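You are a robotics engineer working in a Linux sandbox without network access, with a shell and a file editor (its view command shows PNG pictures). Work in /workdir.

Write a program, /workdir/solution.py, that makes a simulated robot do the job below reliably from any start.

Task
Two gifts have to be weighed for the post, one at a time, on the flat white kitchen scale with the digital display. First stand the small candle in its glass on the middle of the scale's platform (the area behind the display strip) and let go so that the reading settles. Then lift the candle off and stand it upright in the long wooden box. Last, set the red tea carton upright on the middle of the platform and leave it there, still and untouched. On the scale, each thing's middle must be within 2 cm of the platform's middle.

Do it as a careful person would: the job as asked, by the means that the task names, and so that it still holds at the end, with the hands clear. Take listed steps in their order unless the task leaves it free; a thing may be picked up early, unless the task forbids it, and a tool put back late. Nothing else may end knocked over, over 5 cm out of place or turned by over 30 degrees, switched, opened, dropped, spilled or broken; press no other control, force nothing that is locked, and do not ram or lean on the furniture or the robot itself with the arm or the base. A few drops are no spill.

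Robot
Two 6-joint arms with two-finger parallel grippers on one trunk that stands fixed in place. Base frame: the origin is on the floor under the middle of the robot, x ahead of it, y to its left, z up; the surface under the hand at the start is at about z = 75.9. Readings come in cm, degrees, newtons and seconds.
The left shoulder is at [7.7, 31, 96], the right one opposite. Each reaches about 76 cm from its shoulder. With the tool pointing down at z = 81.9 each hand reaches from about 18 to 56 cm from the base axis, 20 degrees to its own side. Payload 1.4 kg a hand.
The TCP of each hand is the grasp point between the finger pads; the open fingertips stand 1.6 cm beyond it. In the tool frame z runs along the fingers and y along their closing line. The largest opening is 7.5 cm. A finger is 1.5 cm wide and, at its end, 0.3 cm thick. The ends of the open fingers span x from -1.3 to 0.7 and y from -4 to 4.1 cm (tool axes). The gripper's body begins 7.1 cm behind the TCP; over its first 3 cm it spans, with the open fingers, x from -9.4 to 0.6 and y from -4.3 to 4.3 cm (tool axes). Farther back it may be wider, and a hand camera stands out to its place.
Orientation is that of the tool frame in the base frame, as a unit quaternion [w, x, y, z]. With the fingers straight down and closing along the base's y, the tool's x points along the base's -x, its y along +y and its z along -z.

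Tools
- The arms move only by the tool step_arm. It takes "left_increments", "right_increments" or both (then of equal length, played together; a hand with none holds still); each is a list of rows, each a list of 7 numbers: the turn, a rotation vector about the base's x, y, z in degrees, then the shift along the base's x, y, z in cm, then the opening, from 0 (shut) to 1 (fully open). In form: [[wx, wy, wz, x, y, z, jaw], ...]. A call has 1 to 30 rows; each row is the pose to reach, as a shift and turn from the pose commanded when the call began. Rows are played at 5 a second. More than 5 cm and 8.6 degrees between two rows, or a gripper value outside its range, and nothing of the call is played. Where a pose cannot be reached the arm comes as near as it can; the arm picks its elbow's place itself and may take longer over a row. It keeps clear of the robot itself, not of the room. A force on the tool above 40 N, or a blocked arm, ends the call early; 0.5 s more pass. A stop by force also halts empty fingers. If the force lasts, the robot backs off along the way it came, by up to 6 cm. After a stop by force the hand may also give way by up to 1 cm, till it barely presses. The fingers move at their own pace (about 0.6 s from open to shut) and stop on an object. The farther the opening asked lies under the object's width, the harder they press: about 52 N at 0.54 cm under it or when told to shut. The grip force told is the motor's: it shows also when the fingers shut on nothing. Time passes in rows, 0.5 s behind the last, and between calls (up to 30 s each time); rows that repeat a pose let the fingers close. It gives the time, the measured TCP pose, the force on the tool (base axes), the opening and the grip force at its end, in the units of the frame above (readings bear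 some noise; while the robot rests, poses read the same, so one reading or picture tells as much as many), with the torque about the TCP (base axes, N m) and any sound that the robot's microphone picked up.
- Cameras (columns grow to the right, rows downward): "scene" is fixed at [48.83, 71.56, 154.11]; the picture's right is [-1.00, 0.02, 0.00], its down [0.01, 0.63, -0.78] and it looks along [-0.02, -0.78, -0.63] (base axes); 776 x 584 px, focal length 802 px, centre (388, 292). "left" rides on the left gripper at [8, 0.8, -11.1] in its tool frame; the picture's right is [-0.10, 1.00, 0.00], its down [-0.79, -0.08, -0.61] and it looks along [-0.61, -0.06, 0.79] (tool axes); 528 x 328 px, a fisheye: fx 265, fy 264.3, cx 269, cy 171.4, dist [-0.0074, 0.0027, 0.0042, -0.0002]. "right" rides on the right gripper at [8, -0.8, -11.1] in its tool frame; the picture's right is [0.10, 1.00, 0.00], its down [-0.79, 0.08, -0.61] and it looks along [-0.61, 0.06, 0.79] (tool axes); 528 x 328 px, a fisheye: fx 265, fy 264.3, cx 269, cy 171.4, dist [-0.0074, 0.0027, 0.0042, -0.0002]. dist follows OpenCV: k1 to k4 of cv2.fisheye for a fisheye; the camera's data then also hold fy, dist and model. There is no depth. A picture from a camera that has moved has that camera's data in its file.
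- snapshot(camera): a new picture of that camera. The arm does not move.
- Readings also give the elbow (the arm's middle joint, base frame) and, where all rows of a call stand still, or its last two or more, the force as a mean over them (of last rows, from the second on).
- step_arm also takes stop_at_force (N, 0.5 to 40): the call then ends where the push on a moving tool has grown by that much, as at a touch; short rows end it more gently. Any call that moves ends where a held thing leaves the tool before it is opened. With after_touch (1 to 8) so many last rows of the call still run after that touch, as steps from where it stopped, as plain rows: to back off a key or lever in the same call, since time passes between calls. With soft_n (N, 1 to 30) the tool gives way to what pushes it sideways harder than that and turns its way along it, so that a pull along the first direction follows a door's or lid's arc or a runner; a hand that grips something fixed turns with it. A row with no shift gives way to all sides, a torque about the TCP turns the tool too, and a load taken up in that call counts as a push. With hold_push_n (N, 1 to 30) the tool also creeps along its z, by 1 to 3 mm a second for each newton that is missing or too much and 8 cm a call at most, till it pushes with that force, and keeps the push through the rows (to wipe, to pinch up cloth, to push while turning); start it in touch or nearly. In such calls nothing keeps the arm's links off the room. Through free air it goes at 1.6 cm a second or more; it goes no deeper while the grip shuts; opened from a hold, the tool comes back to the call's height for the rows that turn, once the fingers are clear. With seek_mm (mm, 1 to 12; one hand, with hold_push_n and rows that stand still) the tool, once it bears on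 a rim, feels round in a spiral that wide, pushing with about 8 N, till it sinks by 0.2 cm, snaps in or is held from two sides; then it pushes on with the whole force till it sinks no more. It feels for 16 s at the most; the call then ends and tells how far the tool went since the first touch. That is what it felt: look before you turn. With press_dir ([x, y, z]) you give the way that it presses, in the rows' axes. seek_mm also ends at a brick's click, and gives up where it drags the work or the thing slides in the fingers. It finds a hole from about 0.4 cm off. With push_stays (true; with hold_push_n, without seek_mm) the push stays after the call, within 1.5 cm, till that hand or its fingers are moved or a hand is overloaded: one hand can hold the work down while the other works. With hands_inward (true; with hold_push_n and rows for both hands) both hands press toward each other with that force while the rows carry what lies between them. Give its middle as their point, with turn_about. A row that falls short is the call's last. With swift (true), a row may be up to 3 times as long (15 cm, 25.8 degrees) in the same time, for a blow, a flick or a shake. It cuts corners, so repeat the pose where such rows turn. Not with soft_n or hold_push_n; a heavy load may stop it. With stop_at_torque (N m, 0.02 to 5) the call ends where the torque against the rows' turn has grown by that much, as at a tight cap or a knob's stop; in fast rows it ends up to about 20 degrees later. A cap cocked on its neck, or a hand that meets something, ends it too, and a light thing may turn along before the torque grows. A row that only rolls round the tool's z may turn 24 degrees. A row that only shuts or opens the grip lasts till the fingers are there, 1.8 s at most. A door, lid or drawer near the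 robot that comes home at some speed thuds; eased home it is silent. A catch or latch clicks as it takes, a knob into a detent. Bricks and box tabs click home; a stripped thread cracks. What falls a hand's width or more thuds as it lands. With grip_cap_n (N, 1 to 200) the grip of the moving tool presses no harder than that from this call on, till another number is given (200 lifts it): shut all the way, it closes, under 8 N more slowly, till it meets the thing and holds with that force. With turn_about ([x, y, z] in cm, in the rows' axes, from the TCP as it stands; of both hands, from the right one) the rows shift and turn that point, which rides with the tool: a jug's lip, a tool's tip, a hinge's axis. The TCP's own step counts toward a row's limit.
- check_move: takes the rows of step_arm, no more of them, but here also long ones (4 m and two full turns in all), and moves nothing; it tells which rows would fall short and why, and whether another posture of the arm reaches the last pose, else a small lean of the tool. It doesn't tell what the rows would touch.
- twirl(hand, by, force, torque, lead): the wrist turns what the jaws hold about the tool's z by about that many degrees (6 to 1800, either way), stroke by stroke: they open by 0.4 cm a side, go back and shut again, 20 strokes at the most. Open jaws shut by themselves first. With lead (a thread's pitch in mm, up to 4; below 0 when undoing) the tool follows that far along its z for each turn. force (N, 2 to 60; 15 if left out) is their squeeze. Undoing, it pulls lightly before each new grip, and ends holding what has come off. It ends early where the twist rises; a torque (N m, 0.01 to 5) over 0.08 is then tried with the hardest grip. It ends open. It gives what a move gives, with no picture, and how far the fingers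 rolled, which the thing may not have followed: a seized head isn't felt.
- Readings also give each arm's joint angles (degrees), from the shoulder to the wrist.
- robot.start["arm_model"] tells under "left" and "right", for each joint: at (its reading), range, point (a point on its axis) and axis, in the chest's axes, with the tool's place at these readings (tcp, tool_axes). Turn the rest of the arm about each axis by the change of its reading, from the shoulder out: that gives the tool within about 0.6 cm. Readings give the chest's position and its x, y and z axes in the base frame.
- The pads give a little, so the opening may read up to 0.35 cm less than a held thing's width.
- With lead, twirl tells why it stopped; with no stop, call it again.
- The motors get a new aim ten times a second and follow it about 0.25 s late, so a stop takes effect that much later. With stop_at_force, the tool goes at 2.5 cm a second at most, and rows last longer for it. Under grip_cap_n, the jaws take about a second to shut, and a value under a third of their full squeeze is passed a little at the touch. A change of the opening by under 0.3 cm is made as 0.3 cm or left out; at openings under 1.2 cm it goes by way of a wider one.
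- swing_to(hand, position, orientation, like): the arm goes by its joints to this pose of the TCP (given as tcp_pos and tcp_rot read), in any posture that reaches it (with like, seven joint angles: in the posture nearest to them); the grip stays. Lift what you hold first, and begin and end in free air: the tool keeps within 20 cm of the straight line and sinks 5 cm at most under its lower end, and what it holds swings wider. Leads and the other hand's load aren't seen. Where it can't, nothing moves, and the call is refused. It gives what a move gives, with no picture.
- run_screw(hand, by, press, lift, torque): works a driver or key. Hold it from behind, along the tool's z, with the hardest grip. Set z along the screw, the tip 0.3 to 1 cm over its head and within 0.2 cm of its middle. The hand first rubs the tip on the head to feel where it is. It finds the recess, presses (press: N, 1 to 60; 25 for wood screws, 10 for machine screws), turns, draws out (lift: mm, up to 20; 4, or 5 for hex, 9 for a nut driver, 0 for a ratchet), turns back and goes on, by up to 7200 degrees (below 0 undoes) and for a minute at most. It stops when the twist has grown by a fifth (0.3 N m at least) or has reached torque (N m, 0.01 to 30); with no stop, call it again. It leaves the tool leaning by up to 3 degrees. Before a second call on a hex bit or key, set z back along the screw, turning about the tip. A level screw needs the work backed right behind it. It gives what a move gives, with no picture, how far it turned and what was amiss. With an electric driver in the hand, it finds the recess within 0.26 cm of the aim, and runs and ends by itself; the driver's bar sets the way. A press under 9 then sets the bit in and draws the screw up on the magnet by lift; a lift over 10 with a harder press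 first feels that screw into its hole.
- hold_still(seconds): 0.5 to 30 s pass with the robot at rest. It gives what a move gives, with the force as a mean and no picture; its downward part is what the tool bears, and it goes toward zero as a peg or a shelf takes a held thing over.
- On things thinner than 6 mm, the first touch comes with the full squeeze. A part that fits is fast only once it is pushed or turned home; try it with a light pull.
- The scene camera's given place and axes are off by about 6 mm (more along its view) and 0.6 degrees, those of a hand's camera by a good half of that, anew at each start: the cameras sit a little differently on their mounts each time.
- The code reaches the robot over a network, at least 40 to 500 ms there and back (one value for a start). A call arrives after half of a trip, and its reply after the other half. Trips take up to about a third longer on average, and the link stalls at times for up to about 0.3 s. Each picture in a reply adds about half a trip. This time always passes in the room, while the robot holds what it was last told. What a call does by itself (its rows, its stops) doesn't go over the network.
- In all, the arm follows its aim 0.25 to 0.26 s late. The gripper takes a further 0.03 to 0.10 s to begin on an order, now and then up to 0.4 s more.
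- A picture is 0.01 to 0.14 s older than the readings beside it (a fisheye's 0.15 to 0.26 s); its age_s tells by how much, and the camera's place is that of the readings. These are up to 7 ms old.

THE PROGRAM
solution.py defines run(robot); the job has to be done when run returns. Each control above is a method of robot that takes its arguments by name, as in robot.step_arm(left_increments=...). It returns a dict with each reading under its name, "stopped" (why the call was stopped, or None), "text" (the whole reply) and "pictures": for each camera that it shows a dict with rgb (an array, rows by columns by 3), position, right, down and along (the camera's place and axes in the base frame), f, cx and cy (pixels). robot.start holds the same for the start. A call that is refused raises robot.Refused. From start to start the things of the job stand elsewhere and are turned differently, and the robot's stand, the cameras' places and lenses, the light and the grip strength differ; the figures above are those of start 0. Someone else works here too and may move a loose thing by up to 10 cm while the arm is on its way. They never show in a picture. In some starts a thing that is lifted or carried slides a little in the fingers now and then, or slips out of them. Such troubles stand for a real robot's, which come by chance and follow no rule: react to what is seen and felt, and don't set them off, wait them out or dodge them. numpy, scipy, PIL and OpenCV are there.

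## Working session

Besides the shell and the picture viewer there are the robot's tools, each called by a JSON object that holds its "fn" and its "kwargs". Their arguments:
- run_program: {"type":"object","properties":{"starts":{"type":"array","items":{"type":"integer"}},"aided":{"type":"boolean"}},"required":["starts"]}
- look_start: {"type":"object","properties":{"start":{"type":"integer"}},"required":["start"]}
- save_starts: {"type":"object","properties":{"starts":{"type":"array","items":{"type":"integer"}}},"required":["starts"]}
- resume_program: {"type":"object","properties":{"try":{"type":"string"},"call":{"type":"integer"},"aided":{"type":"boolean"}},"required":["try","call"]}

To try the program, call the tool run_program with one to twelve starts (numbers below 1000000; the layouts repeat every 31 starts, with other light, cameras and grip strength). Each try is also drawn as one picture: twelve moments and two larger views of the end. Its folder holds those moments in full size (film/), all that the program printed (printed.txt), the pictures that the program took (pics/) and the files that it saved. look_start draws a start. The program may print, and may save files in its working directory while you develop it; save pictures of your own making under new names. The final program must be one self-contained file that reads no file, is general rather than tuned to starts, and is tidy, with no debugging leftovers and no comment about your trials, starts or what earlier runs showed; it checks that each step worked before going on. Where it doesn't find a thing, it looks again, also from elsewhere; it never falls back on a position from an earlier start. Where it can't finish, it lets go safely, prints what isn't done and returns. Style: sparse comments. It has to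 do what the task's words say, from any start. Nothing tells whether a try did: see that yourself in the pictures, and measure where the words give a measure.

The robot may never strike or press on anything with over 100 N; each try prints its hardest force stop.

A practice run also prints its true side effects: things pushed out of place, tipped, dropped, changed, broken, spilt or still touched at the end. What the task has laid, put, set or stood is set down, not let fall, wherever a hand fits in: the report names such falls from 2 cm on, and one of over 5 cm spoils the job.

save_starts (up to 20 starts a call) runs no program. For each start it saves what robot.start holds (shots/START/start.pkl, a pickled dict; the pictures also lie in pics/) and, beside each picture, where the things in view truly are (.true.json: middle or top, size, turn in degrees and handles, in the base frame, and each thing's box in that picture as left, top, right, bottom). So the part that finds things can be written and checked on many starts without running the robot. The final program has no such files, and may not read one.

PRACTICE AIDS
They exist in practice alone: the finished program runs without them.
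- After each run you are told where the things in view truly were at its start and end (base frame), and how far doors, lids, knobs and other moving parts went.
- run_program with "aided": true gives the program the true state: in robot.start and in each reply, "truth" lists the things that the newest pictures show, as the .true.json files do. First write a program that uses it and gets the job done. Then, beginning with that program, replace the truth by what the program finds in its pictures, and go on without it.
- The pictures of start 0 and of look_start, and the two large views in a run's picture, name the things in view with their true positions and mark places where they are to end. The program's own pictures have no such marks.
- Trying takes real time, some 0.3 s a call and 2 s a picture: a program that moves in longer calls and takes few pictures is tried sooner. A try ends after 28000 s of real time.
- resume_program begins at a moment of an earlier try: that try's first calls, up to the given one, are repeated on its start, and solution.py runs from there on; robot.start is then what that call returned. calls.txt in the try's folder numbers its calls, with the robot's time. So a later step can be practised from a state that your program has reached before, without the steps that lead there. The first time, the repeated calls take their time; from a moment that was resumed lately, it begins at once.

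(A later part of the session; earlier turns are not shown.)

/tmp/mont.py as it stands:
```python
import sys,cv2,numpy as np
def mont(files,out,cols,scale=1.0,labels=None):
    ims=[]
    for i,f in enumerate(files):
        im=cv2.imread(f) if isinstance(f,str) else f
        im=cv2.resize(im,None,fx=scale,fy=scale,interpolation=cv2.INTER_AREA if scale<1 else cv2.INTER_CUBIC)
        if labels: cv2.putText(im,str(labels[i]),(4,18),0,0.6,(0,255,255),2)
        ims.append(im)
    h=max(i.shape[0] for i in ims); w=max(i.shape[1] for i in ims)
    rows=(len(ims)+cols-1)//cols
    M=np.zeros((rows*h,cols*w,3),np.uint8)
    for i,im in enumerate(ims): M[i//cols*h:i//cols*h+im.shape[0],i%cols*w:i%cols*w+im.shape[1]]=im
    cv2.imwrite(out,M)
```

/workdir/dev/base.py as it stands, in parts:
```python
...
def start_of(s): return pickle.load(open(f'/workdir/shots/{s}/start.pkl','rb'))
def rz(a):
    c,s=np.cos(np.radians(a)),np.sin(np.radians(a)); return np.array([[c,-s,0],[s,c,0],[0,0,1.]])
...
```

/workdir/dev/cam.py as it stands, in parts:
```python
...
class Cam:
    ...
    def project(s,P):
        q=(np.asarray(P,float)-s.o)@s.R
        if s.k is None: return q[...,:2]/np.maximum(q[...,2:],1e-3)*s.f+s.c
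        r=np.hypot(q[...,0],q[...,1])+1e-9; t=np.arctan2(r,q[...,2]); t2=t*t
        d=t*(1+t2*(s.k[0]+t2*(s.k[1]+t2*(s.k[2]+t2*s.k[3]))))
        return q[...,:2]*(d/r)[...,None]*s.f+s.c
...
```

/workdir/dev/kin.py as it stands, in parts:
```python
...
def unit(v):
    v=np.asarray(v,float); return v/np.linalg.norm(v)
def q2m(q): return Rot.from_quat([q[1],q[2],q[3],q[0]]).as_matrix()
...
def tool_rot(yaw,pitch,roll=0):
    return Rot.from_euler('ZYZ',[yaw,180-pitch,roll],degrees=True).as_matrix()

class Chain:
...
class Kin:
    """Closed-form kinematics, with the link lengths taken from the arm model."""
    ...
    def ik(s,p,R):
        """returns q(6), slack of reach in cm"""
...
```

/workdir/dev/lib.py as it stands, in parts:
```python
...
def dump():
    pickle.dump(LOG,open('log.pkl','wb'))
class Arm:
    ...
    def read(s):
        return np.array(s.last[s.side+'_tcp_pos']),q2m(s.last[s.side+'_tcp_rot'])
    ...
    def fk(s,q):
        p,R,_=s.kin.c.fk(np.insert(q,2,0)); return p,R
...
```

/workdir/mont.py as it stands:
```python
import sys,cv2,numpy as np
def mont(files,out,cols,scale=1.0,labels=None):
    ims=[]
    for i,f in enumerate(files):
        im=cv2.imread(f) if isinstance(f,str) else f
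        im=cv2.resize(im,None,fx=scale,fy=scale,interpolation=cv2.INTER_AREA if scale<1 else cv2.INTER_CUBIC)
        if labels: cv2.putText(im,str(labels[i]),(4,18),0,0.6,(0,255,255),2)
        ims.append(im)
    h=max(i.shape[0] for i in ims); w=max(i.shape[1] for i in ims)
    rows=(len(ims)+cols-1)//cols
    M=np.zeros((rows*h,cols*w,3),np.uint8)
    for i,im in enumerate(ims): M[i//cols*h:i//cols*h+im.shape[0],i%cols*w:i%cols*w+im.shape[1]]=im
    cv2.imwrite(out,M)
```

View /tmp/v/a.png

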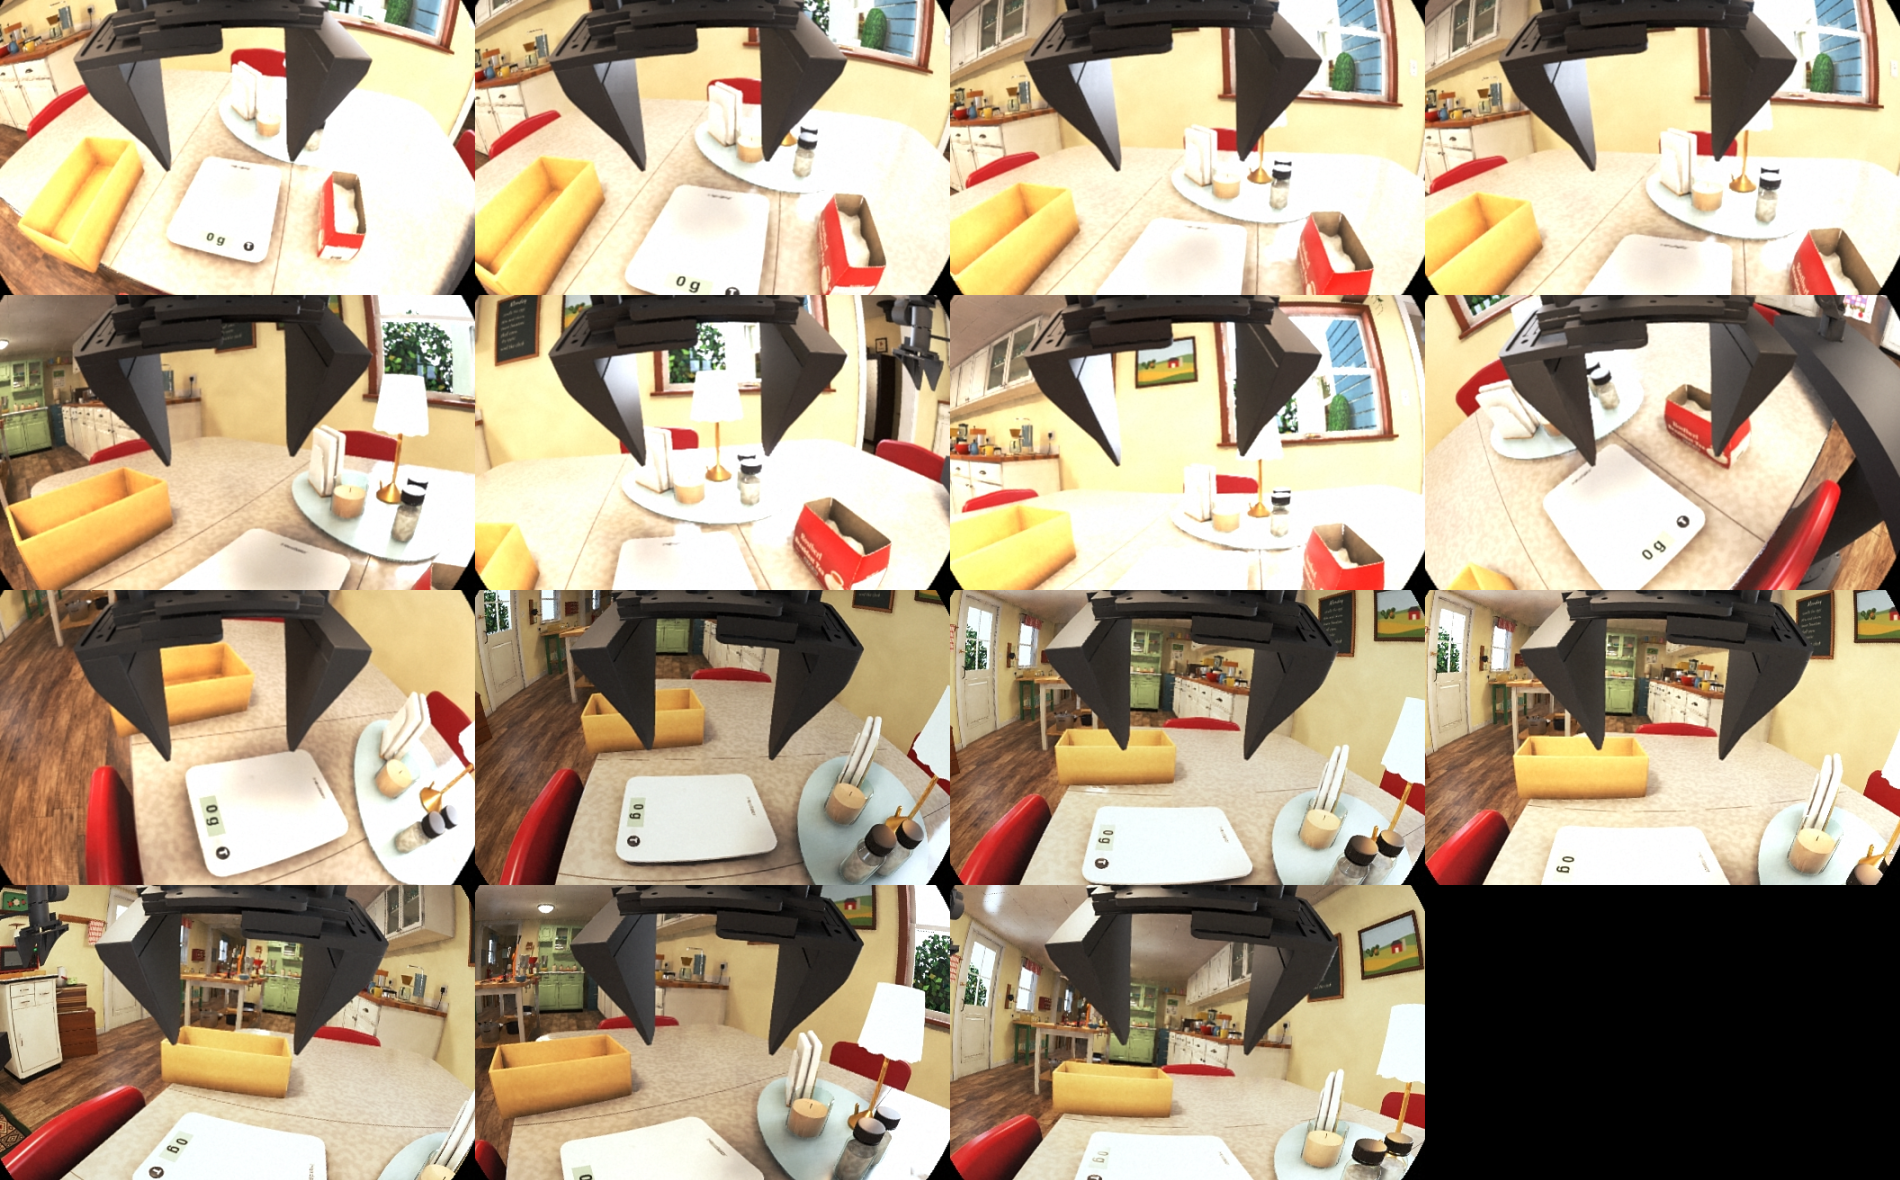

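```bash
cd /workdir/dev && cat > fit0.py <<'E'
# development fitter: camera pose from known things
from scipy.ndimage import map_coordinates
def lab(rgb): return cv2.cvtColor(rgb.astype(np.float32)/255,cv2.COLOR_RGB2Lab)
def samp(img,uv):
    uv=np.asarray(uv,np.float32); sh=uv.shape[:-1]; n=int(np.prod(sh)); w=1024; pad=(-n)%w
    m=np.concatenate([uv.reshape(-1,2),np.zeros((pad,2),np.float32)]).reshape(-1,w,2)
    o=cv2.remap(img,m,None,cv2.INTER_LINEAR,borderMode=cv2.BORDER_CONSTANT)
    return o.reshape((-1,)+img.shape[2:])[:n].reshape(sh+img.shape[2:])
def seg(a,b,step=0.7):
    a=np.array(a,float);b=np.array(b,float);n=max(2,int(np.linalg.norm(b-a)/step)); t=(np.arange(n)+.5)/n
    return a+(b-a)*t[:,None],np.tile(unit(b-a),(n,1))
def arc(c,rx,ry,z,a0=0,a1=360,n=24):
    a=np.radians(a0+(a1-a0)*(np.arange(n)+.5)/n); T=np.c_[-rx*np.sin(a),ry*np.cos(a),0*a]
    return np.c_[c[0]+rx*np.cos(a),c[1]+ry*np.sin(a),z+0*a],T/np.linalg.norm(T,axis=1)[:,None]
def cat(L): return np.concatenate([l[0] for l in L]),np.concatenate([l[1] for l in L])
def rrect(c,hx,hy,r,z):
    L=[]; cs=[(1,1),(-1,1),(-1,-1),(1,-1)]
    for i,(sx,sy) in enumerate(cs):
        ctr=np.array([c[0]+sx*(hx-r),c[1]+sy*(hy-r)]); nx,ny=cs[(i+1)%4]; c2=np.array([c[0]+nx*(hx-r),c[1]+ny*(hy-r)])
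        if r: L.append(arc(ctr,r,r,z,90*i,90*i+90,4))
        o=r*np.array([np.cos(np.radians(90*i+90)),np.sin(np.radians(90*i+90))])
        L.append(seg([*(ctr+o),z],[*(c2+o),z]))
    return cat(L)
def prism(rings,eye,crease=True):
    V=[np.array([[hx,hy,z],[-hx,hy,z],[-hx,-hy,z],[hx,-hy,z]]) for hx,hy,z in rings]; L=[]
    vis=[[np.cross(V[k][(i+1)%4]-V[k][i],V[k+1][i]-V[k][i])@(eye-V[k][i])>0 for i in range(4)] for k in range(len(V)-1)]
    for i in range(4):
        j=(i+1)%4
        if vis[0][i]: L.append(seg(V[0][i],V[0][j]))
        if vis[-1][i] or eye[2]>rings[-1][2]: L.append(seg(V[-1][i],V[-1][j]))
        for k in range(len(V)-1):
            if vis[k][i]!=vis[k][i-1]: L.append(seg(V[k][i],V[k+1][i]))
            if k and vis[k][i]!=vis[k-1][i]: L.append(seg(V[k][i],V[k][j]))
    return cat(L)
def cyl(r,z0,z1,eye):
    d=np.hypot(*eye[:2]); a=np.degrees(np.arctan2(eye[1],eye[0])); h=np.degrees(np.arccos(min(r/d,1)))
    L=[arc((0,0),r,r,z0,a-h,a+h,10),arc((0,0),r,r,z1,a-h,a+h,10)]
    if eye[2]>z1: L.append(arc((0,0),r,r,z1,a+h,a+360-h,10))
    for s in(-1,1):
        x,y=r*np.cos(np.radians(a+s*h)),r*np.sin(np.radians(a+s*h)); L.append(seg([x,y,z0],[x,y,z1],0.5))
    return cat(L)
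D=dict(tx=6.55,ty=2.6,tf=5.3,wr=3.2,w0=0.5,w1=4.4,ss=8.5,sl=11,sr=2.0,dy=-8.7,dw=3,dh=1.15,bx=13,by=7,bz=9,tl=7,tw=3.3,th=7.8,sz=1.8,ox=21.3,oy=14.2)
MODELS={
 'kitchen scale':lambda e,D:cat([rrect((0,0),D['ss'],D['sl'],D['sr'],D['sz']),rrect((0,D['dy']),D['dw'],D['dh'],0,1.8),arc((5.5,-8.6),.95,.95,2.0,n=8)]),
 'peg box':lambda e,D:prism([(D['bx'],D['by'],0),(D['bx'],D['by'],D['bz'])],e),
 'tea box':lambda e,D:prism([(D['tl'],D['tw'],0),(D['tl'],D['tw'],D['tf']),(D['tx'],D['ty'],D['th'])],e),
 'jar candle':lambda e,D:cyl(D['wr'],0.8+D['w0'],0.8+D['w1'],e),
 'oval tray':lambda e,D:arc((0,0),D['ox'],D['oy'],0.8,n=60),
}
def world_of(truth):
    W={}
    for t in truth:
        if t['name'] in MODELS and 'centre' in t: W[t['name']]=np.array([*t['centre'][:2],t['yaw']])
    if 'jar candle' in W and 'oval tray' not in W:
        c=W['jar candle']; o=rz(c[2]+135)@[5.9,3.0,0]; W['oval tray']=np.array([c[0]+o[0],c[1]+o[1],c[2]+50])
    return W
def points(W,eye,D=D):
    L=[];ids=[]
    for k,p in W.items():
        R=rz(p[2]); o=np.array([p[0],p[1],76.0]); P,T=MODELS[k]((eye-o)@R,D); L.append((P@R.T+o,T@R.T)); ids+=[k]*len(P)
    return (*cat(L),np.array(ids))
def moved(c,x,pivot):
    import copy; d=copy.copy(c); Q=Rot.from_rotvec(x[:3],degrees=True).as_matrix(); d.R=Q@c.R; d.o=pivot+Q@(c.o-pivot)+x[3:6]; return d
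def tensor(c,s):
    g=cv2.GaussianBlur(lab(c.rgb)*np.float32([1,1.5,1.5]),(0,0),s); gx=cv2.Sobel(g,-1,1,0)/8; gy=cv2.Sobel(g,-1,0,1)/8
    J=np.dstack([(gx*gx).sum(2),(gx*gy).sum(2),(gy*gy).sum(2)])*s
    dark=cv2.dilate(cv2.morphologyEx((c.rgb.max(2)<90).astype(np.uint8),cv2.MORPH_OPEN,np.ones((7,7))),np.ones((7,7)))
    J[dark>0]=0; return J
def normals(c,P,T):
    uv=c.project(P); t=c.project(P+0.05*T)-uv; t/=np.linalg.norm(t,axis=-1,keepdims=True)+1e-9; return uv,np.stack([-t[...,1],t[...,0]],-1)
def strength(J,uv,n):
    j=samp(J,uv); a,b=n[...,0],n[...,1]
    e=np.sqrt(np.maximum(j[...,0]*a*a+2*j[...,1]*a*b+j[...,2]*b*b,0))-np.sqrt(np.maximum(j[...,0]*b*b-2*j[...,1]*a*b+j[...,2]*a*a,0))
    return np.maximum(e,0)
def fit_cam(c,W,pivot,hand=True):
    J=tensor(c,2.5); P,T,ids=points(W,c.o); best=(-1,None)
    g=np.arange(-7,7.1,1) if hand else np.arange(-1.2,1.3,.3)
    for roll in (np.arange(-6,6.1,2) if hand else [0]):
        c1=moved(c,np.r_[c.R[:,2]*roll,0,0,0],c.o); uv,n=normals(c1,P,T)
        for a in g:
            for b in g:
                w=c.R@[a,b,roll]; e=strength(J,moved(c,np.r_[w,0,0,0],c.o).project(P),n); s=(e/(e+2)).sum()
                if s>best[0]: best=(s,w)
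    w=best[1]; Q=Rot.from_rotvec(w,degrees=True).as_matrix()
    x=np.r_[w,c.o-pivot-Q@(c.o-pivot)]; J=tensor(c,0.9); pri=np.diag(1/np.array([6,6,6,1.5,1.5,1.5])**2)
    for L in (8,8,6,6,4,4,3,2,2):
        c1=moved(c,x,pivot); P,T,ids=points(W,c1.o); uv,n=normals(c1,P,T); o=np.arange(-L,L+.1,.25)
        e=strength(J,uv[:,None]+o[None,:,None]*n[:,None],n[:,None]); i=(e*np.exp(-(o/L)**2)).argmax(1); m=e[np.arange(len(i)),i]
        d=o[i]; w=(m/(m+2))**2*(np.abs(d)<L)/(1+(d/(L/3))**2)
        A=np.stack([((moved(c,x+np.eye(6)[k]*.01,pivot).project(P)-uv)*n).sum(1)/.01 for k in range(6)],1)
        H=A.T@(A*w[:,None])/2+pri; x=x+np.linalg.solve(H,A.T@(w*d)/2-pri@x)
    return x,np.sqrt(np.diag(np.linalg.inv(H))),w.sum()
def draw(c,W,S=2,D=D):
    im=cv2.resize(c.rgb[...,::-1].copy(),None,fx=S,fy=S,interpolation=cv2.INTER_CUBIC); P,T,_=points(W,c.o,D)
    for u in (c.project(P)+.5)*S-.5: cv2.circle(im,tuple(np.clip(np.round(u),-99,9999).astype(int).tolist()),1,(255,0,0),-1)
    return im
E
cat > /tmp/g.py <<'E'
exec(open('/workdir/dev/base.py').read()); exec(open('/workdir/dev/fit0.py').read())
out=[]
for run in ['004_start0','004_start1','004_start4']:
    L=pickle.load(open(f'/workdir/runs/{run}/log.pkl','rb')); W=world_of(L[0][1]['truth']); ims=[]
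    for t,r in L:
        if 'left_tcp_pos' in r: last=r
        for k in ('left','right'):
            if k in r.get('pictures',{}):
                c=Cam(r['pictures'][k]); p=np.array(last[k+'_tcp_pos']); R=q2m(last[k+'_tcp_rot']); x,sd,w=fit_cam(c,W,p)
                print(run[-2:],k[0],np.delete(last[k+'_joint angles'],2).round().astype(int),'rot(tool)',(R.T@x[:3]).round(1),'pos',(R.T@x[3:]).round(1),'z',x[5].round(1),'sd',sd[:3].max().round(1),sd[3:].max().round(1),int(w))
                ims.append(draw(moved(c,x,p),W,1)[::-1,::-1].copy()); out.append((run,k,last[k+'_joint angles'],x,sd,w))
    if run=='004_start0': mont(ims[:16],'/tmp/v/a.png',4,0.9)
pickle.dump(out,open('/tmp/errs.pkl','wb'))
E
python3 /tmp/g.py
```

```text
t0 l [-30   5  92  83  91 -30] rot(tool) [ 0.7  3.6 -1.2] pos [ 0.2 -0.3 -1. ] z 1.0 sd 0.2 0.2 208
t0 r [28 10 97 73 90 28] rot(tool) [-1.3 -1.9 -2.1] pos [-0.  -0.9  0.2] z -0.2 sd 0.2 0.1 137
t0 l [37 35 58 61 90  0] rot(tool) [-2.4  4.6 -1.4] pos [ 0.5  0.6 -0.1] z -0.1 sd 0.3 0.1 143
t0 l [37 17 92 32 90  0] rot(tool) [-2.1  4.3 -1.1] pos [1.  0.6 0.1] z -0.7 sd 0.2 0.1 141
t0 l [37 29 76 34 90  0] rot(tool) [-2.2  4.2 -1. ] pos [1.2 0.5 0. ] z -0.8 sd 0.3 0.1 125
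t0 l [ 41  32  71  40 108  23] rot(tool) [-3.6  3.   0.1] pos [0.8 0.7 0.1] z -0.5 sd 0.3 0.1 135
t0 l [ 33  32  70  40  72 -23] rot(tool) [-0.5  4.9 -2.3] pos [ 1.3  0.4 -0.1] z -0.7 sd 0.2 0.1 137
t0 l [ 37   4 119   2  90   0] rot(tool) [-1.8  4.3 -1. ] pos [1.4 0.8 0.1] z -1.2 sd 0.2 0.1 148
t0 r [26 20 76 83 90  0] rot(tool) [-0.3 -2.1 -2.1] pos [ 0.3 -0.9  0.2] z -0.2 sd 0.2 0.1 160
t0 r [26 17 71 78 90  0] rot(tool) [-0.3 -2.2 -1.7] pos [ 0.4 -0.7  0.2] z -0.3 sd 0.2 0.1 198
t0 r [ 26  36  52  83  86 -24] rot(tool) [ 1.2 -2.1 -1.7] pos [ 0.6 -0.4  0. ] z -0.1 sd 0.1 0.1 215
t0 r [25 36 50 84 94 24] rot(tool) [-0.5 -1.4 -1.5] pos [ 0.3 -0.3 -0.2] z 0.2 sd 0.3 0.2 151
t0 r [26 19 84 53 90  0] rot(tool) [ 0.3 -1.8 -1.2] pos [ 0.3 -0.5 -0.3] z 0.1 sd 0.2 0.1 161
t0 r [ 26   2 109  30  90   0] rot(tool) [ 0.1 -1.5 -1.1] pos [ 0.2 -0.5 -0.5] z 0.3 sd 0.2 0.1 141
t0 r [26 14 97 29 90  0] rot(tool) [ 0.4 -1.9 -1.3] pos [ 0.3 -0.2 -0.5] z 0.2 sd 0.3 0.1 115
t0 r [ 22  17  93  34  72 -23] rot(tool) [ 0.9 -0.8 -2.1] pos [-0.2 -0.2 -0.1] z 0.2 sd 0.2 0.1 118
t0 r [ 30  17  93  34 108  23] rot(tool) [-0.6 -1.4 -0.7] pos [ 0.2 -0.6 -0.7] z 0.4 sd 0.3 0.2 107
t0 r [ 26 -11 132   5  90   0] rot(tool) [ 0.2 -1.6 -1.3] pos [ 0.  -0.1 -0.5] z 0.2 sd 0.2 0.2 132
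t0 r [21 28 68 73 89 54] rot(tool) [-1.  -1.  -1.8] pos [ 0.2 -0.5 -0.3] z 0.2 sd 0.4 0.2 155
t0 r [ 31  29  68  73  91 -54] rot(tool) [ 2.5 -0.8 -1.4] pos [0.2 0.1 0. ] z -0.1 sd 0.3 0.1 133
t1 l [18 17 94 69 90 18] rot(tool) [-0.1 -0.6 -3.2] pos [-0.1  0.1  0.6] z -0.6 sd 0.2 0.1 133
t1 r [-32   5  99  76  90 -32] rot(tool) [ 1.6  1.3 -0.5] pos [ 0.8 -0.5 -0.5] z 0.5 sd 0.2 0.2 172
t1 l [28 28 55 82 90  0] rot(tool) [-1.3 -0.5 -3.6] pos [ 0.6 -0.5  0.6] z -0.7 sd 0.2 0.1 236
t1 l [28 28 68 58 90  0] rot(tool) [-1.  -0.7 -3.5] pos [ 0.7 -0.2  0.5] z -0.7 sd 0.1 0.1 195
t1 l [28 11 99 30 90  0] rot(tool) [-0.7 -0.6 -3.2] pos [ 0.8 -0.2  0.4] z -0.9 sd 0.1 0.1 179
t1 l [28 23 84 32 90  0] rot(tool) [-0.9 -0.3 -3.3] pos [ 0.6 -0.3  0.5] z -0.7 sd 0.2 0.1 144
t1 l [ 32  26  80  37 108  22] rot(tool) [-0.8 -0.7 -3.3] pos [ 0.6 -0.2  0.4] z -0.7 sd 0.1 0.1 173
t1 l [ 25  26  79  37  72 -22] rot(tool) [-0.3  0.3 -2.9] pos [ 0.7 -0.3  0.3] z -0.7 sd 0.2 0.1 118
t1 l [ 28  -1 124   3  90   0] rot(tool) [-0.1 -0.3 -3.1] pos [0.8 0.1 0.3] z -0.8 sd 0.2 0.1 141
t1 l [ 33  42  46  82  91 -55] rot(tool) [-0.5  0.9 -3.5] pos [ 0.3 -0.4  0.4] z -0.5 sd 0.2 0.1 138
t1 l [24 43 46 82 89 55] rot(tool) [ 0.1 -0.6 -3.1] pos [0.1 0.  0.5] z -0.5 sd 0.3 0.1 168
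t1 r [32 35 60 60 90  0] rot(tool) [ 2.1  1.5 -0.3] pos [ 0.3 -0.1  0. ] z -0.2 sd 0.2 0.1 175
t1 r [32 16 92 32 90  0] rot(tool) [ 1.8  1.5 -0.4] pos [ 0.5 -0.2  0.1] z -0.4 sd 0.2 0.1 184
t1 r [32 29 76 34 90  0] rot(tool) [ 1.7  1.3 -0.5] pos [ 0.7 -0.1  0. ] z -0.5 sd 0.2 0.1 161
t1 r [ 28  32  70  41  72 -22] rot(tool) [ 1.2  2.4 -0.2] pos [0.6 0.1 0.1] z -0.5 sd 0.3 0.1 141
t1 r [ 36  32  70  40 108  23] rot(tool) [ 1.9  0.1 -0.7] pos [ 0.5 -0.3  0.1] z -0.4 sd 0.2 0.1 150
t1 r [ 32   4 118   3  90   0] rot(tool) [ 1.5  1.5 -0.4] pos [ 0.6 -0.1  0. ] z -0.5 sd 0.2 0.1 167
t4 l [20 19 91 70 90 20] rot(tool) [-0.8  2.3  1. ] pos [-0.4  0.2 -0.4] z 0.4 sd 0.2 0.1 123
t4 r [ 0 24 83 72 90  0] rot(tool) [-0.   2.4 -2.4] pos [ 0.2 -0.2  0.3] z -0.3 sd 0.2 0.2 128
t4 l [32 38 54 63 90  0] rot(tool) [0.1 3.1 1.1] pos [-0.2  0.5  0.3] z -0.2 sd 0.3 0.1 135
t4 l [33 19 89 33 90  0] rot(tool) [0.5 2.7 1.5] pos [0.3 0.8 0.3] z -0.4 sd 0.2 0.1 120
t4 l [32 32 72 35 90  0] rot(tool) [0.8 2.2 1.5] pos [0.4 1.  0.3] z -0.5 sd 0.3 0.2 96
t4 l [ 36  35  66  42 108  22] rot(tool) [-0.3  2.6  2.2] pos [0.  1.1 0.6] z -0.5 sd 0.3 0.2 110
t4 l [ 29  35  66  42  72 -22] rot(tool) [1.6 2.6 0.8] pos [0.3 0.7 0.1] z -0.3 sd 0.3 0.2 103
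t4 l [ 32   6 116   4  90   0] rot(tool) [0.2 3.1 1.7] pos [0.4 0.7 0.4] z -0.6 sd 0.2 0.1 115
t4 r [28 29 52 83 90  0] rot(tool) [-0.1  3.  -2.6] pos [ 0.7 -1.3  0.2] z -0.4 sd 0.2 0.1 225
t4 r [28 30 66 58 90  0] rot(tool) [ 0.1  3.  -2.6] pos [ 0.8 -1.   0.4] z -0.7 sd 0.1 0.1 177
t4 r [28 12 98 31 90  0] rot(tool) [ 0.2  3.2 -2.6] pos [ 1.2 -1.   0.5] z -1.1 sd 0.1 0.1 167
t4 r [28 25 82 33 90  0] rot(tool) [ 0.3  3.1 -2.5] pos [ 1.1 -0.9  0.6] z -1.2 sd 0.2 0.1 131
t4 r [ 24  27  78  37  72 -23] rot(tool) [-1.1  2.9 -1.9] pos [ 1.1 -0.8  0.5] z -1.1 sd 0.2 0.1 144
t4 r [ 31  27  78  38 108  22] rot(tool) [ 1.3  2.9 -3.2] pos [ 0.9 -1.2  0.5] z -1.0 sd 0.2 0.1 128
t4 r [ 28  -1 123   3  91   0] rot(tool) [-0.2  2.9 -2.7] pos [ 1.7 -1.   0.4] z -1.6 sd 0.2 0.1 157
t4 r [23 43 44 82 89 55] rot(tool) [ 2.9  2.2 -2.5] pos [-0.  -0.8  0.1] z -0.2 sd 0.4 0.2 155
t4 r [ 32  44  43  83  91 -55] rot(tool) [-2.3  1.7 -2.7] pos [ 1.3 -0.5  0.3] z -0.4 sd 0.3 0.1 157
```

View /tmp/v/a.png

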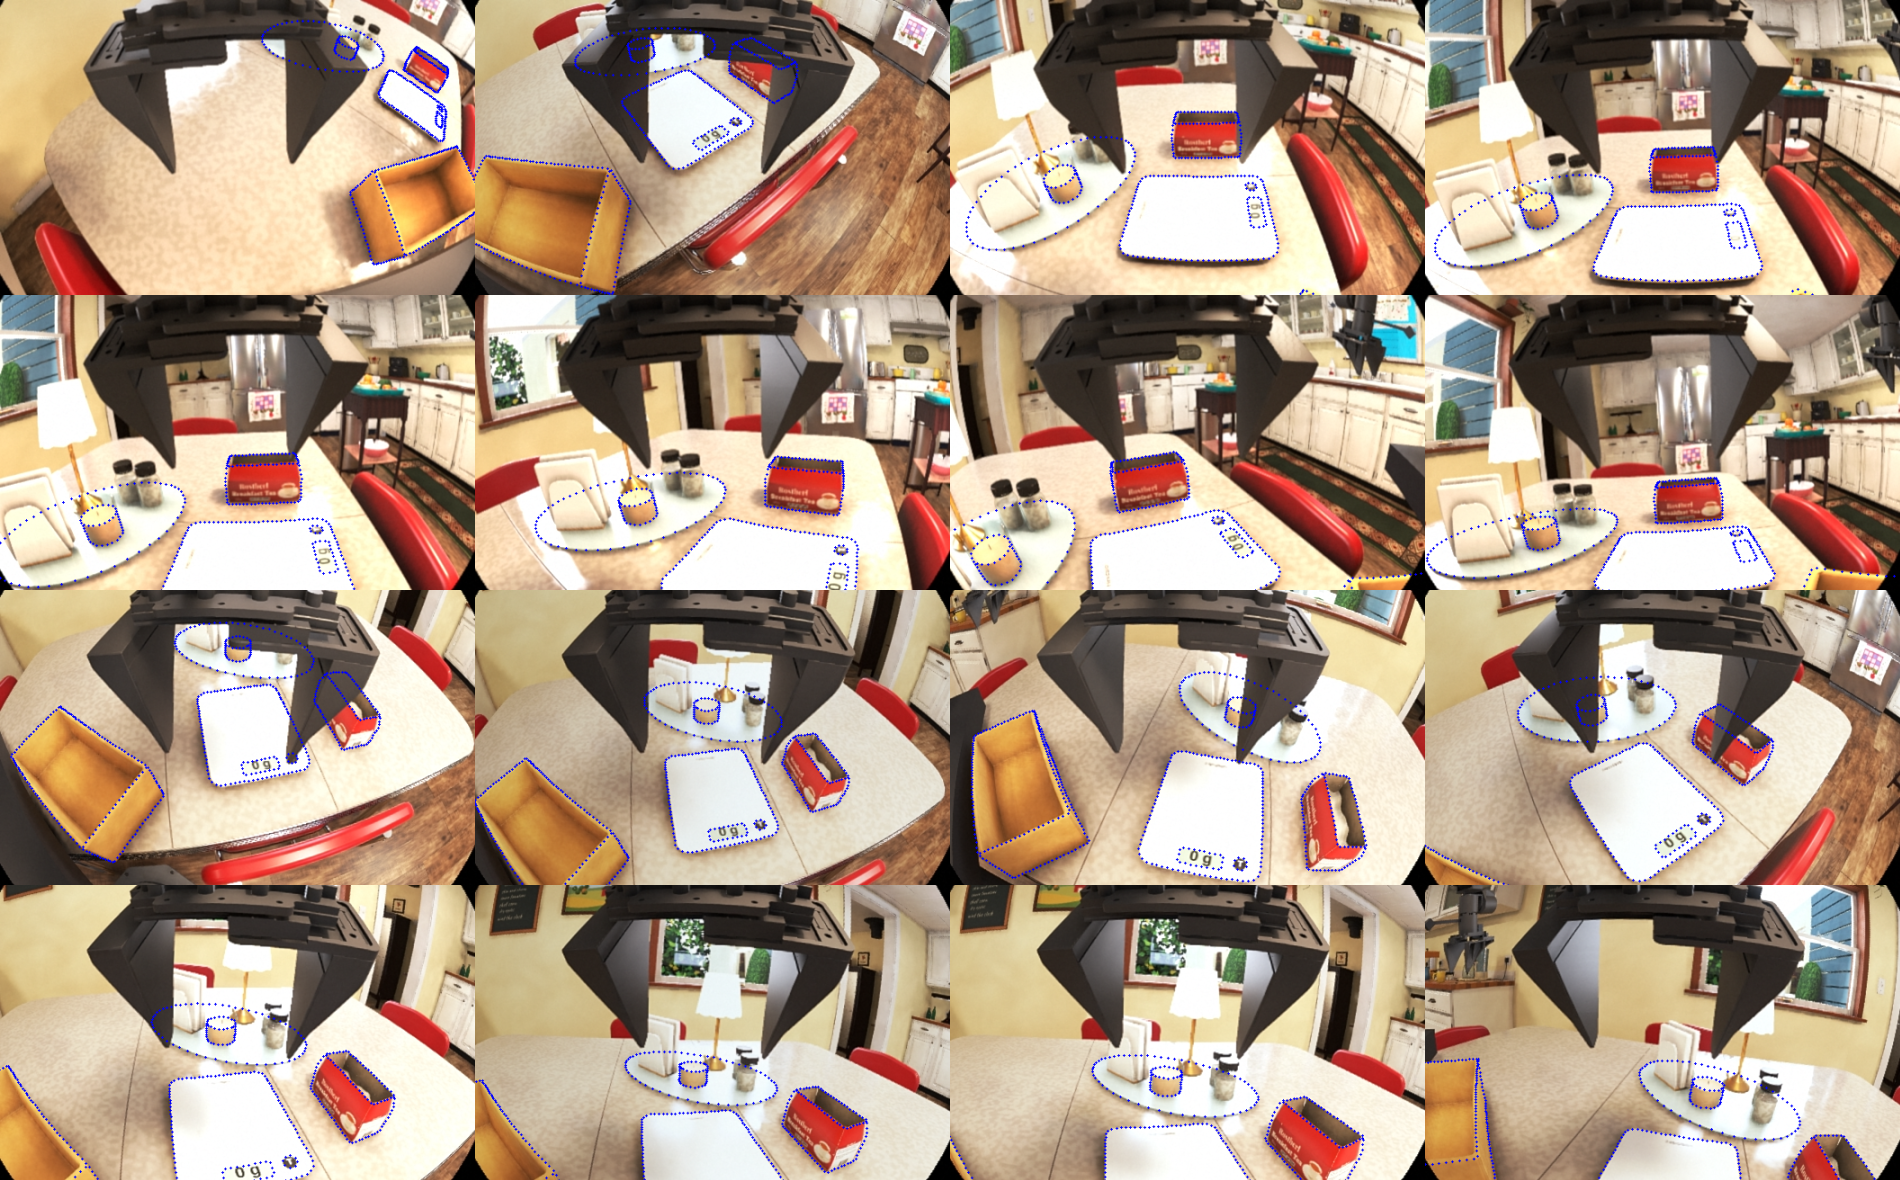

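```bash
cd /workdir/dev && cat > /tmp/g.py <<'E'
exec(open('/workdir/dev/base.py').read())
from scipy.optimize import least_squares
E=pickle.load(open('/tmp/errs.pkl','rb'))
for run in ['004_start0','004_start1','004_start4']:
    st=pickle.load(open(f'/workdir/runs/{run}/log.pkl','rb'))[0][1]
    for k in('left','right'):
        c=Chain(st,k); D=[e for e in E if e[0]==run and e[1]==k]
        def res(t):
            out=[]
            for e in D:
                q=np.array(e[2]); p,R,pts=c.fk(q)
                ee=unit((pts[1]-pts[0])*[1,1,0])
                rr=lambda i,ms:sum(m*((x-pts[i])@ee) for m,x in ms)/100
                hand=(p+pts[4])/2
                g=np.array([0,rr(1,[(1.2,(pts[1]+pts[3])/2),(1,(pts[3]+pts[4])/2),(1.2,hand)]),0,rr(3,[(1,(pts[3]+pts[4])/2),(1.2,hand)]),rr(4,[(1.2,hand)]),0,0])
                p2,R2,_=c.fk(q+np.insert(t[:6],2,0)+g*np.r_[0,t[12],0,t[13],t[14],0,0])
                p2=p2+R2@t[9:12]; R2=R2@Rot.from_rotvec(t[6:9],degrees=True).as_matrix()
                out.append(np.r_[Rot.from_matrix(R2@R.T).as_rotvec(degrees=True)-e[3][:3],p2-p-e[3][3:]])
            return np.array(out)
        for name,sd in (('joints',[3]*6+[.35]*3+[.35]*3+[.001]*3),('tool',[.001]*6+[4]*3+[1]*3+[.001]*3),('both',[1]*6+[3]*3+[.5]*3+[.001]*3),('+grav',[1]*6+[3]*3+[.5]*3+[1,1,3])):
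            s=least_squares(lambda t:np.r_[(res(t)/[.3,.3,.3,.15,.15,.15]).ravel(),t/sd],np.zeros(15))
            print(run[-2:],k[0],name.ljust(6),res(s.x).std(0),s.x.round(1))
E
python3 /tmp/g.py
```

```text
t0 l joints [0.27 0.3  0.19 0.13 0.15 0.24] [-0.5  2.5 -1.8  3.5  1.4  0.8 -0.4 -0.   0.  -0.4 -0.2 -0.9 -0.   0.   0. ]
t0 l tool   [1.22 0.92 0.17 0.28 0.34 0.42] [-0.   0.   0.   0.   0.   0.  -1.7  4.1 -1.1  0.9  0.5 -0.1  0.   0.   0. ]
t0 l both   [0.3  0.3  0.19 0.14 0.12 0.26] [-0.6  2.2 -1.   2.7  1.   0.1 -0.7  0.3 -0.6 -0.5 -0.2 -1.   0.   0.   0. ]
t0 l +grav  [0.32 0.25 0.19 0.15 0.12 0.25] [-0.6  2.1 -1.2  2.7  1.1  0.1 -0.6  0.3 -0.6 -0.5 -0.2 -0.9  0.   0.3  2.3]
t0 r joints [0.32 0.35 0.3  0.25 0.22 0.21] [ 0.1 -2.7  3.1 -2.3  0.1 -1.5  0.1  0.2  0.   0.1 -0.3  0.3  0.   0.   0. ]
t0 r tool   [0.73 0.65 0.36 0.21 0.26 0.29] [ 0.  -0.  -0.  -0.   0.  -0.   0.1 -1.6 -1.5  0.2 -0.4 -0.2 -0.  -0.  -0. ]
t0 r both   [0.33 0.36 0.31 0.26 0.22 0.21] [ 0.1 -2.4  2.6 -2.   0.1 -0.3  0.1  0.1 -1.2  0.2 -0.4  0.3  0.   0.   0. ]
t0 r +grav  [0.28 0.32 0.31 0.26 0.22 0.18] [ 0.1 -3.2  2.2 -1.9  0.1 -0.3  0.2  0.1 -1.2  0.2 -0.4  0.4  0.9  0.6  4. ]
t1 l joints [0.27 0.21 0.34 0.23 0.13 0.06] [ 0.1 -0.6  1.8 -1.3  1.   3.3  0.3 -0.1 -0.   0.2 -0.1  0.2  0.   0.   0. ]
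t1 l tool   [0.44 0.29 0.34 0.26 0.22 0.06] [-0.   0.   0.   0.   0.   0.  -0.6 -0.3 -3.3  0.5 -0.2  0.5  0.   0.   0. ]
t1 l both   [0.29 0.2  0.34 0.22 0.15 0.06] [ 0.1 -0.4  1.4 -1.   1.   0.4  0.3 -0.2 -2.9  0.3 -0.4  0.2 -0.   0.   0. ]
t1 l +grav  [0.29 0.21 0.34 0.21 0.15 0.05] [ 0.1 -0.6  1.1 -1.   1.   0.4  0.3 -0.2 -2.9  0.2 -0.4  0.3  0.1  0.8  1.1]
t1 r joints [0.18 0.37 0.13 0.13 0.1  0.08] [ 0.6  0.7 -0.9  1.3  2.   0.1  0.1  0.2  0.   0.3 -0.1 -0.1  0.   0.   0. ]
t1 r tool   [0.22 0.62 0.14 0.14 0.15 0.19] [ 0.   0.   0.   0.   0.  -0.   1.7  1.4 -0.5  0.6 -0.2 -0.   0.   0.   0. ]
t1 r both   [0.15 0.37 0.13 0.13 0.11 0.1 ] [ 0.5  0.6 -0.7  0.9  1.7 -0.   0.4  0.5  0.   0.4 -0.1 -0.1  0.   0.   0. ]
t1 r +grav  [0.13 0.27 0.13 0.12 0.1  0.1 ] [ 0.5 -0.  -0.8  0.8  1.9 -0.   0.1  0.5 -0.   0.4 -0.   0.   0.6  0.3  3.6]
t4 l joints [0.39 0.25 0.25 0.08 0.23 0.17] [-0.7  2.1 -2.1  2.6 -0.4 -2.   0.3  0.1  0.  -0.5  0.1 -0.4 -0.   0.   0. ]
t4 l tool   [0.67 0.46 0.3  0.2  0.3  0.3 ] [-0.   0.   0.   0.   0.  -0.   0.3  2.7  1.4  0.1  0.7  0.2  0.   0.   0. ]
t4 l both   [0.4  0.22 0.25 0.07 0.23 0.19] [-0.6  1.7 -1.2  1.8  0.  -0.2  0.7  0.4  1.7 -0.6  0.2 -0.4 -0.   0.   0. ]
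t4 l +grav  [0.4  0.2  0.25 0.07 0.23 0.17] [-0.6  1.8 -1.3  1.8 -0.  -0.2  0.7  0.4  1.7 -0.6  0.2 -0.3 -0.2  0.1  1.8]
t4 r joints [0.24 0.28 0.18 0.12 0.3  0.27] [-0.8  2.2 -1.4  2.  -0.3 -3.2  0.1  0.3 -0.   0.3 -0.1 -0.5 -0.   0.   0. ]
t4 r tool   [1.   0.72 0.27 0.37 0.31 0.27] [-0.   0.   0.   0.   0.  -0.   0.1  2.7 -2.6  0.9 -0.9  0.4  0.   0.   0. ]
t4 r both   [0.27 0.29 0.18 0.1  0.3  0.26] [-0.8  1.9 -0.9  1.6 -0.3 -0.4  0.1  0.4 -2.8  0.2 -0.3 -0.5 -0.   0.   0. ]
t4 r +grav  [0.31 0.3  0.18 0.1  0.3  0.19] [-0.8  2.4 -1.2  1.7 -0.3 -0.4  0.1  0.4 -2.8  0.2 -0.3 -0.4 -0.7  0.3  3. ]
```

```bash
cd /workdir/dev && cat > /tmp/g.py <<'E'
exec(open('/workdir/dev/base.py').read())
def hand(w):
    P=[]
    for z in np.arange(1.6,-5.6,-.5):
        t=np.interp(-z,[-1.6,0,2,4,5.5],[.3,.8,1.5,2.7,2.7]); xu=np.interp(-z,[-1.6,2,3.5,3.9],[-.5,-4.5,-7,-9.4])
        for x in np.linspace(.65,xu,8):
            for s in(-1,1): P.append([x,s*(w/2+t),z,0])
    for z in(-5.5,-7.2):
        for x in(.6,-4.4,-9.4):
            for y in np.linspace(-4.3,4.3,7): P.append([x,y,z,0])
    for z in np.arange(-8,-24,-2.): P.append([-4.4,0,z,2.9])
    for x in np.arange(-1,8,1.): P.append([x,0,-11.4,.6])
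    P.append([8.6,0,-11.9,1.9])
    return np.array(P)
def sdf(P,o):
    c,yaw,hx,hy,top,r=o; q=(P[:,:2]-c)@rz(yaw)[:2,:2]; d=np.abs(q)-[hx,hy]
    dxy=np.linalg.norm(np.maximum(d,0),axis=1)+np.minimum(d.max(1),0)-r; dz=P[:,2]-top
    return np.hypot(np.maximum(dxy,0),np.maximum(dz,0))+np.minimum(np.maximum(dxy,dz),0)
st=start_of(0)
for side,C,a in (('left',[73.3,7.6],0),('left',[69.8,11.1],0),('left',[76.9,11.1],0),('left',[73.3,14.6],0),('right',[71.2,-16.8],-90)):
    k=Kin(st,side); C=np.array(C); M=rz(a)[:2,:2]
    rel=lambda p:C+M@(np.array(p)-[73.3,7.6])
    obs={'w1':(rel([72.7,19.2]),-95+a,5.0,0,89.9,.75),'w2':(rel([74.3,18.6]),-95+a,5.0,0,90.7,.75),'hold':(rel([73.5,19.1]),-95+a,5,2.4,82,0),'pep':(rel([78.3,-3.7]),0,0,0,85.3,2.4),'salt':(rel([83.1,-.3]),0,0,0,85.3,2.4),'lamp':(rel([86.3,9.2]),0,0,0,103,5.8),'tray':(C,0,99,99,76.8,0)}
    az=np.degrees(np.arctan2(*(C-k.base[:2])[::-1]))
    for name,w,lat,fw,zs in (('diam',7.5,0,-.3,(81.5,82.3)),('rimR',2.5,-3.35,0,(83.2,)),('rimL',2.5,3.35,0,(83.2,))):
        H=hand(w); res=[]
        for pitch in range(30,86,3):
            for dy in range(-45,46,5):
                for z in zs:
                    R=tool_rot(az+dy,pitch); p=np.r_[C,z]+rz(az+dy)@[fw,lat,0]; q,sl=k.ik(p,R)
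                    if sl<.6 or (q<k.lo+3).any() or (q>k.hi-3).any(): continue
                    P=H[:,:3]@R.T+p; d={n:(sdf(P,o)-H[:,3]).min() for n,o in obs.items()}; n=min(d,key=d.get)
                    res.append((round(d[n],1),n,pitch,dy,z,round(sl,1)))
        res.sort(key=lambda r:-r[0]); print(side,C,name,[tuple(map(lambda v:v if isinstance(v,str) else float(v),r)) for r in res[:3]],'minpitch',min(r[2] for r in res))
E
python3 /tmp/g.py
```

```text
left [73.3  7.6] diam [(0.4, 'w1', 66.0, 30.0, 82.3, 0.6), (-0.0, 'w1', 63.0, 25.0, 82.3, 0.7), (0.0, 'w1', 66.0, 25.0, 82.3, 1.4)] minpitch 57
left [73.3  7.6] rimR [(3.7, 'w1', 57.0, -10.0, 83.2, 0.7), (3.3, 'w1', 57.0, -15.0, 83.2, 0.7), (3.0, 'tray', 60.0, -15.0, 83.2, 1.6)] minpitch 57
left [73.3  7.6] rimL [(0.7, 'w1', 69.0, 45.0, 83.2, 0.7), (0.4, 'w2', 66.0, 40.0, 83.2, 1.0), (0.4, 'w2', 69.0, 40.0, 83.2, 1.7)] minpitch 57
left [69.8 11.1] diam [(1.3, 'tray', 63.0, 45.0, 82.3, 1.1), (1.2, 'w1', 63.0, 40.0, 82.3, 2.3), (0.8, 'w1', 60.0, 40.0, 81.5, 1.7)] minpitch 45
left [69.8 11.1] rimR [(4.5, 'w2', 54.0, 5.0, 83.2, 3.2), (4.5, 'tray', 54.0, 10.0, 83.2, 2.6), (4.5, 'pep', 54.0, 15.0, 83.2, 2.0)] minpitch 45
left [69.8 11.1] rimL [(0.7, 'w1', 60.0, 45.0, 83.2, 3.0), (0.7, 'w1', 63.0, 45.0, 83.2, 3.7), (0.7, 'w1', 66.0, 45.0, 83.2, 4.4)] minpitch 45
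left [76.9 11.1] diam [(-0.2, 'tray', 69.0, 15.0, 82.3, 0.8), (-0.3, 'w1', 69.0, 10.0, 82.3, 1.1), (-0.7, 'w2', 66.0, -5.0, 81.5, 0.6)] minpitch 66
left [76.9 11.1] rimR [(1.5, 'tray', 66.0, -20.0, 83.2, 0.6), (1.5, 'tray', 66.0, -15.0, 83.2, 0.8), (1.5, 'tray', 66.0, -10.0, 83.2, 0.8)] minpitch 66
left [76.9 11.1] rimL [(-0.0, 'tray', 72.0, 25.0, 83.2, 1.6), (-0.0, 'tray', 72.0, 30.0, 83.2, 1.2), (-0.1, 'w1', 69.0, 25.0, 83.2, 1.0)] minpitch 66
left [73.3 14.6] diam [(1.1, 'w1', 63.0, 35.0, 82.3, 0.9), (0.6, 'w1', 63.0, 30.0, 82.3, 1.8), (0.6, 'tray', 66.0, 30.0, 82.3, 2.5)] minpitch 51
left [73.3 14.6] rimR [(4.5, 'tray', 54.0, 5.0, 83.2, 0.7), (4.4, 'w2', 54.0, 0.0, 83.2, 1.1), (4.2, 'w2', 54.0, -5.0, 83.2, 1.4)] minpitch 51
left [73.3 14.6] rimL [(0.8, 'w1', 63.0, 45.0, 83.2, 1.3), (0.8, 'w1', 66.0, 45.0, 83.2, 1.9), (0.7, 'w1', 63.0, 40.0, 83.2, 2.2)] minpitch 51
right [ 71.2 -16.8] diam [(1.6, 'lamp', 57.0, -40.0, 81.5, 0.9), (1.6, 'lamp', 57.0, -40.0, 82.3, 0.9), (1.6, 'pep', 60.0, -40.0, 82.3, 1.6)] minpitch 45
right [ 71.2 -16.8] rimR [(0.9, 'lamp', 54.0, -45.0, 83.2, 1.4), (0.9, 'pep', 57.0, -45.0, 83.2, 2.2), (0.9, 'lamp', 57.0, -40.0, 83.2, 3.1)] minpitch 45
right [ 71.2 -16.8] rimL [(3.9, 'w2', 54.0, -20.0, 83.2, 1.2), (3.8, 'w2', 54.0, -15.0, 83.2, 2.0), (3.8, 'w2', 54.0, -10.0, 83.2, 2.7)] minpitch 45
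```

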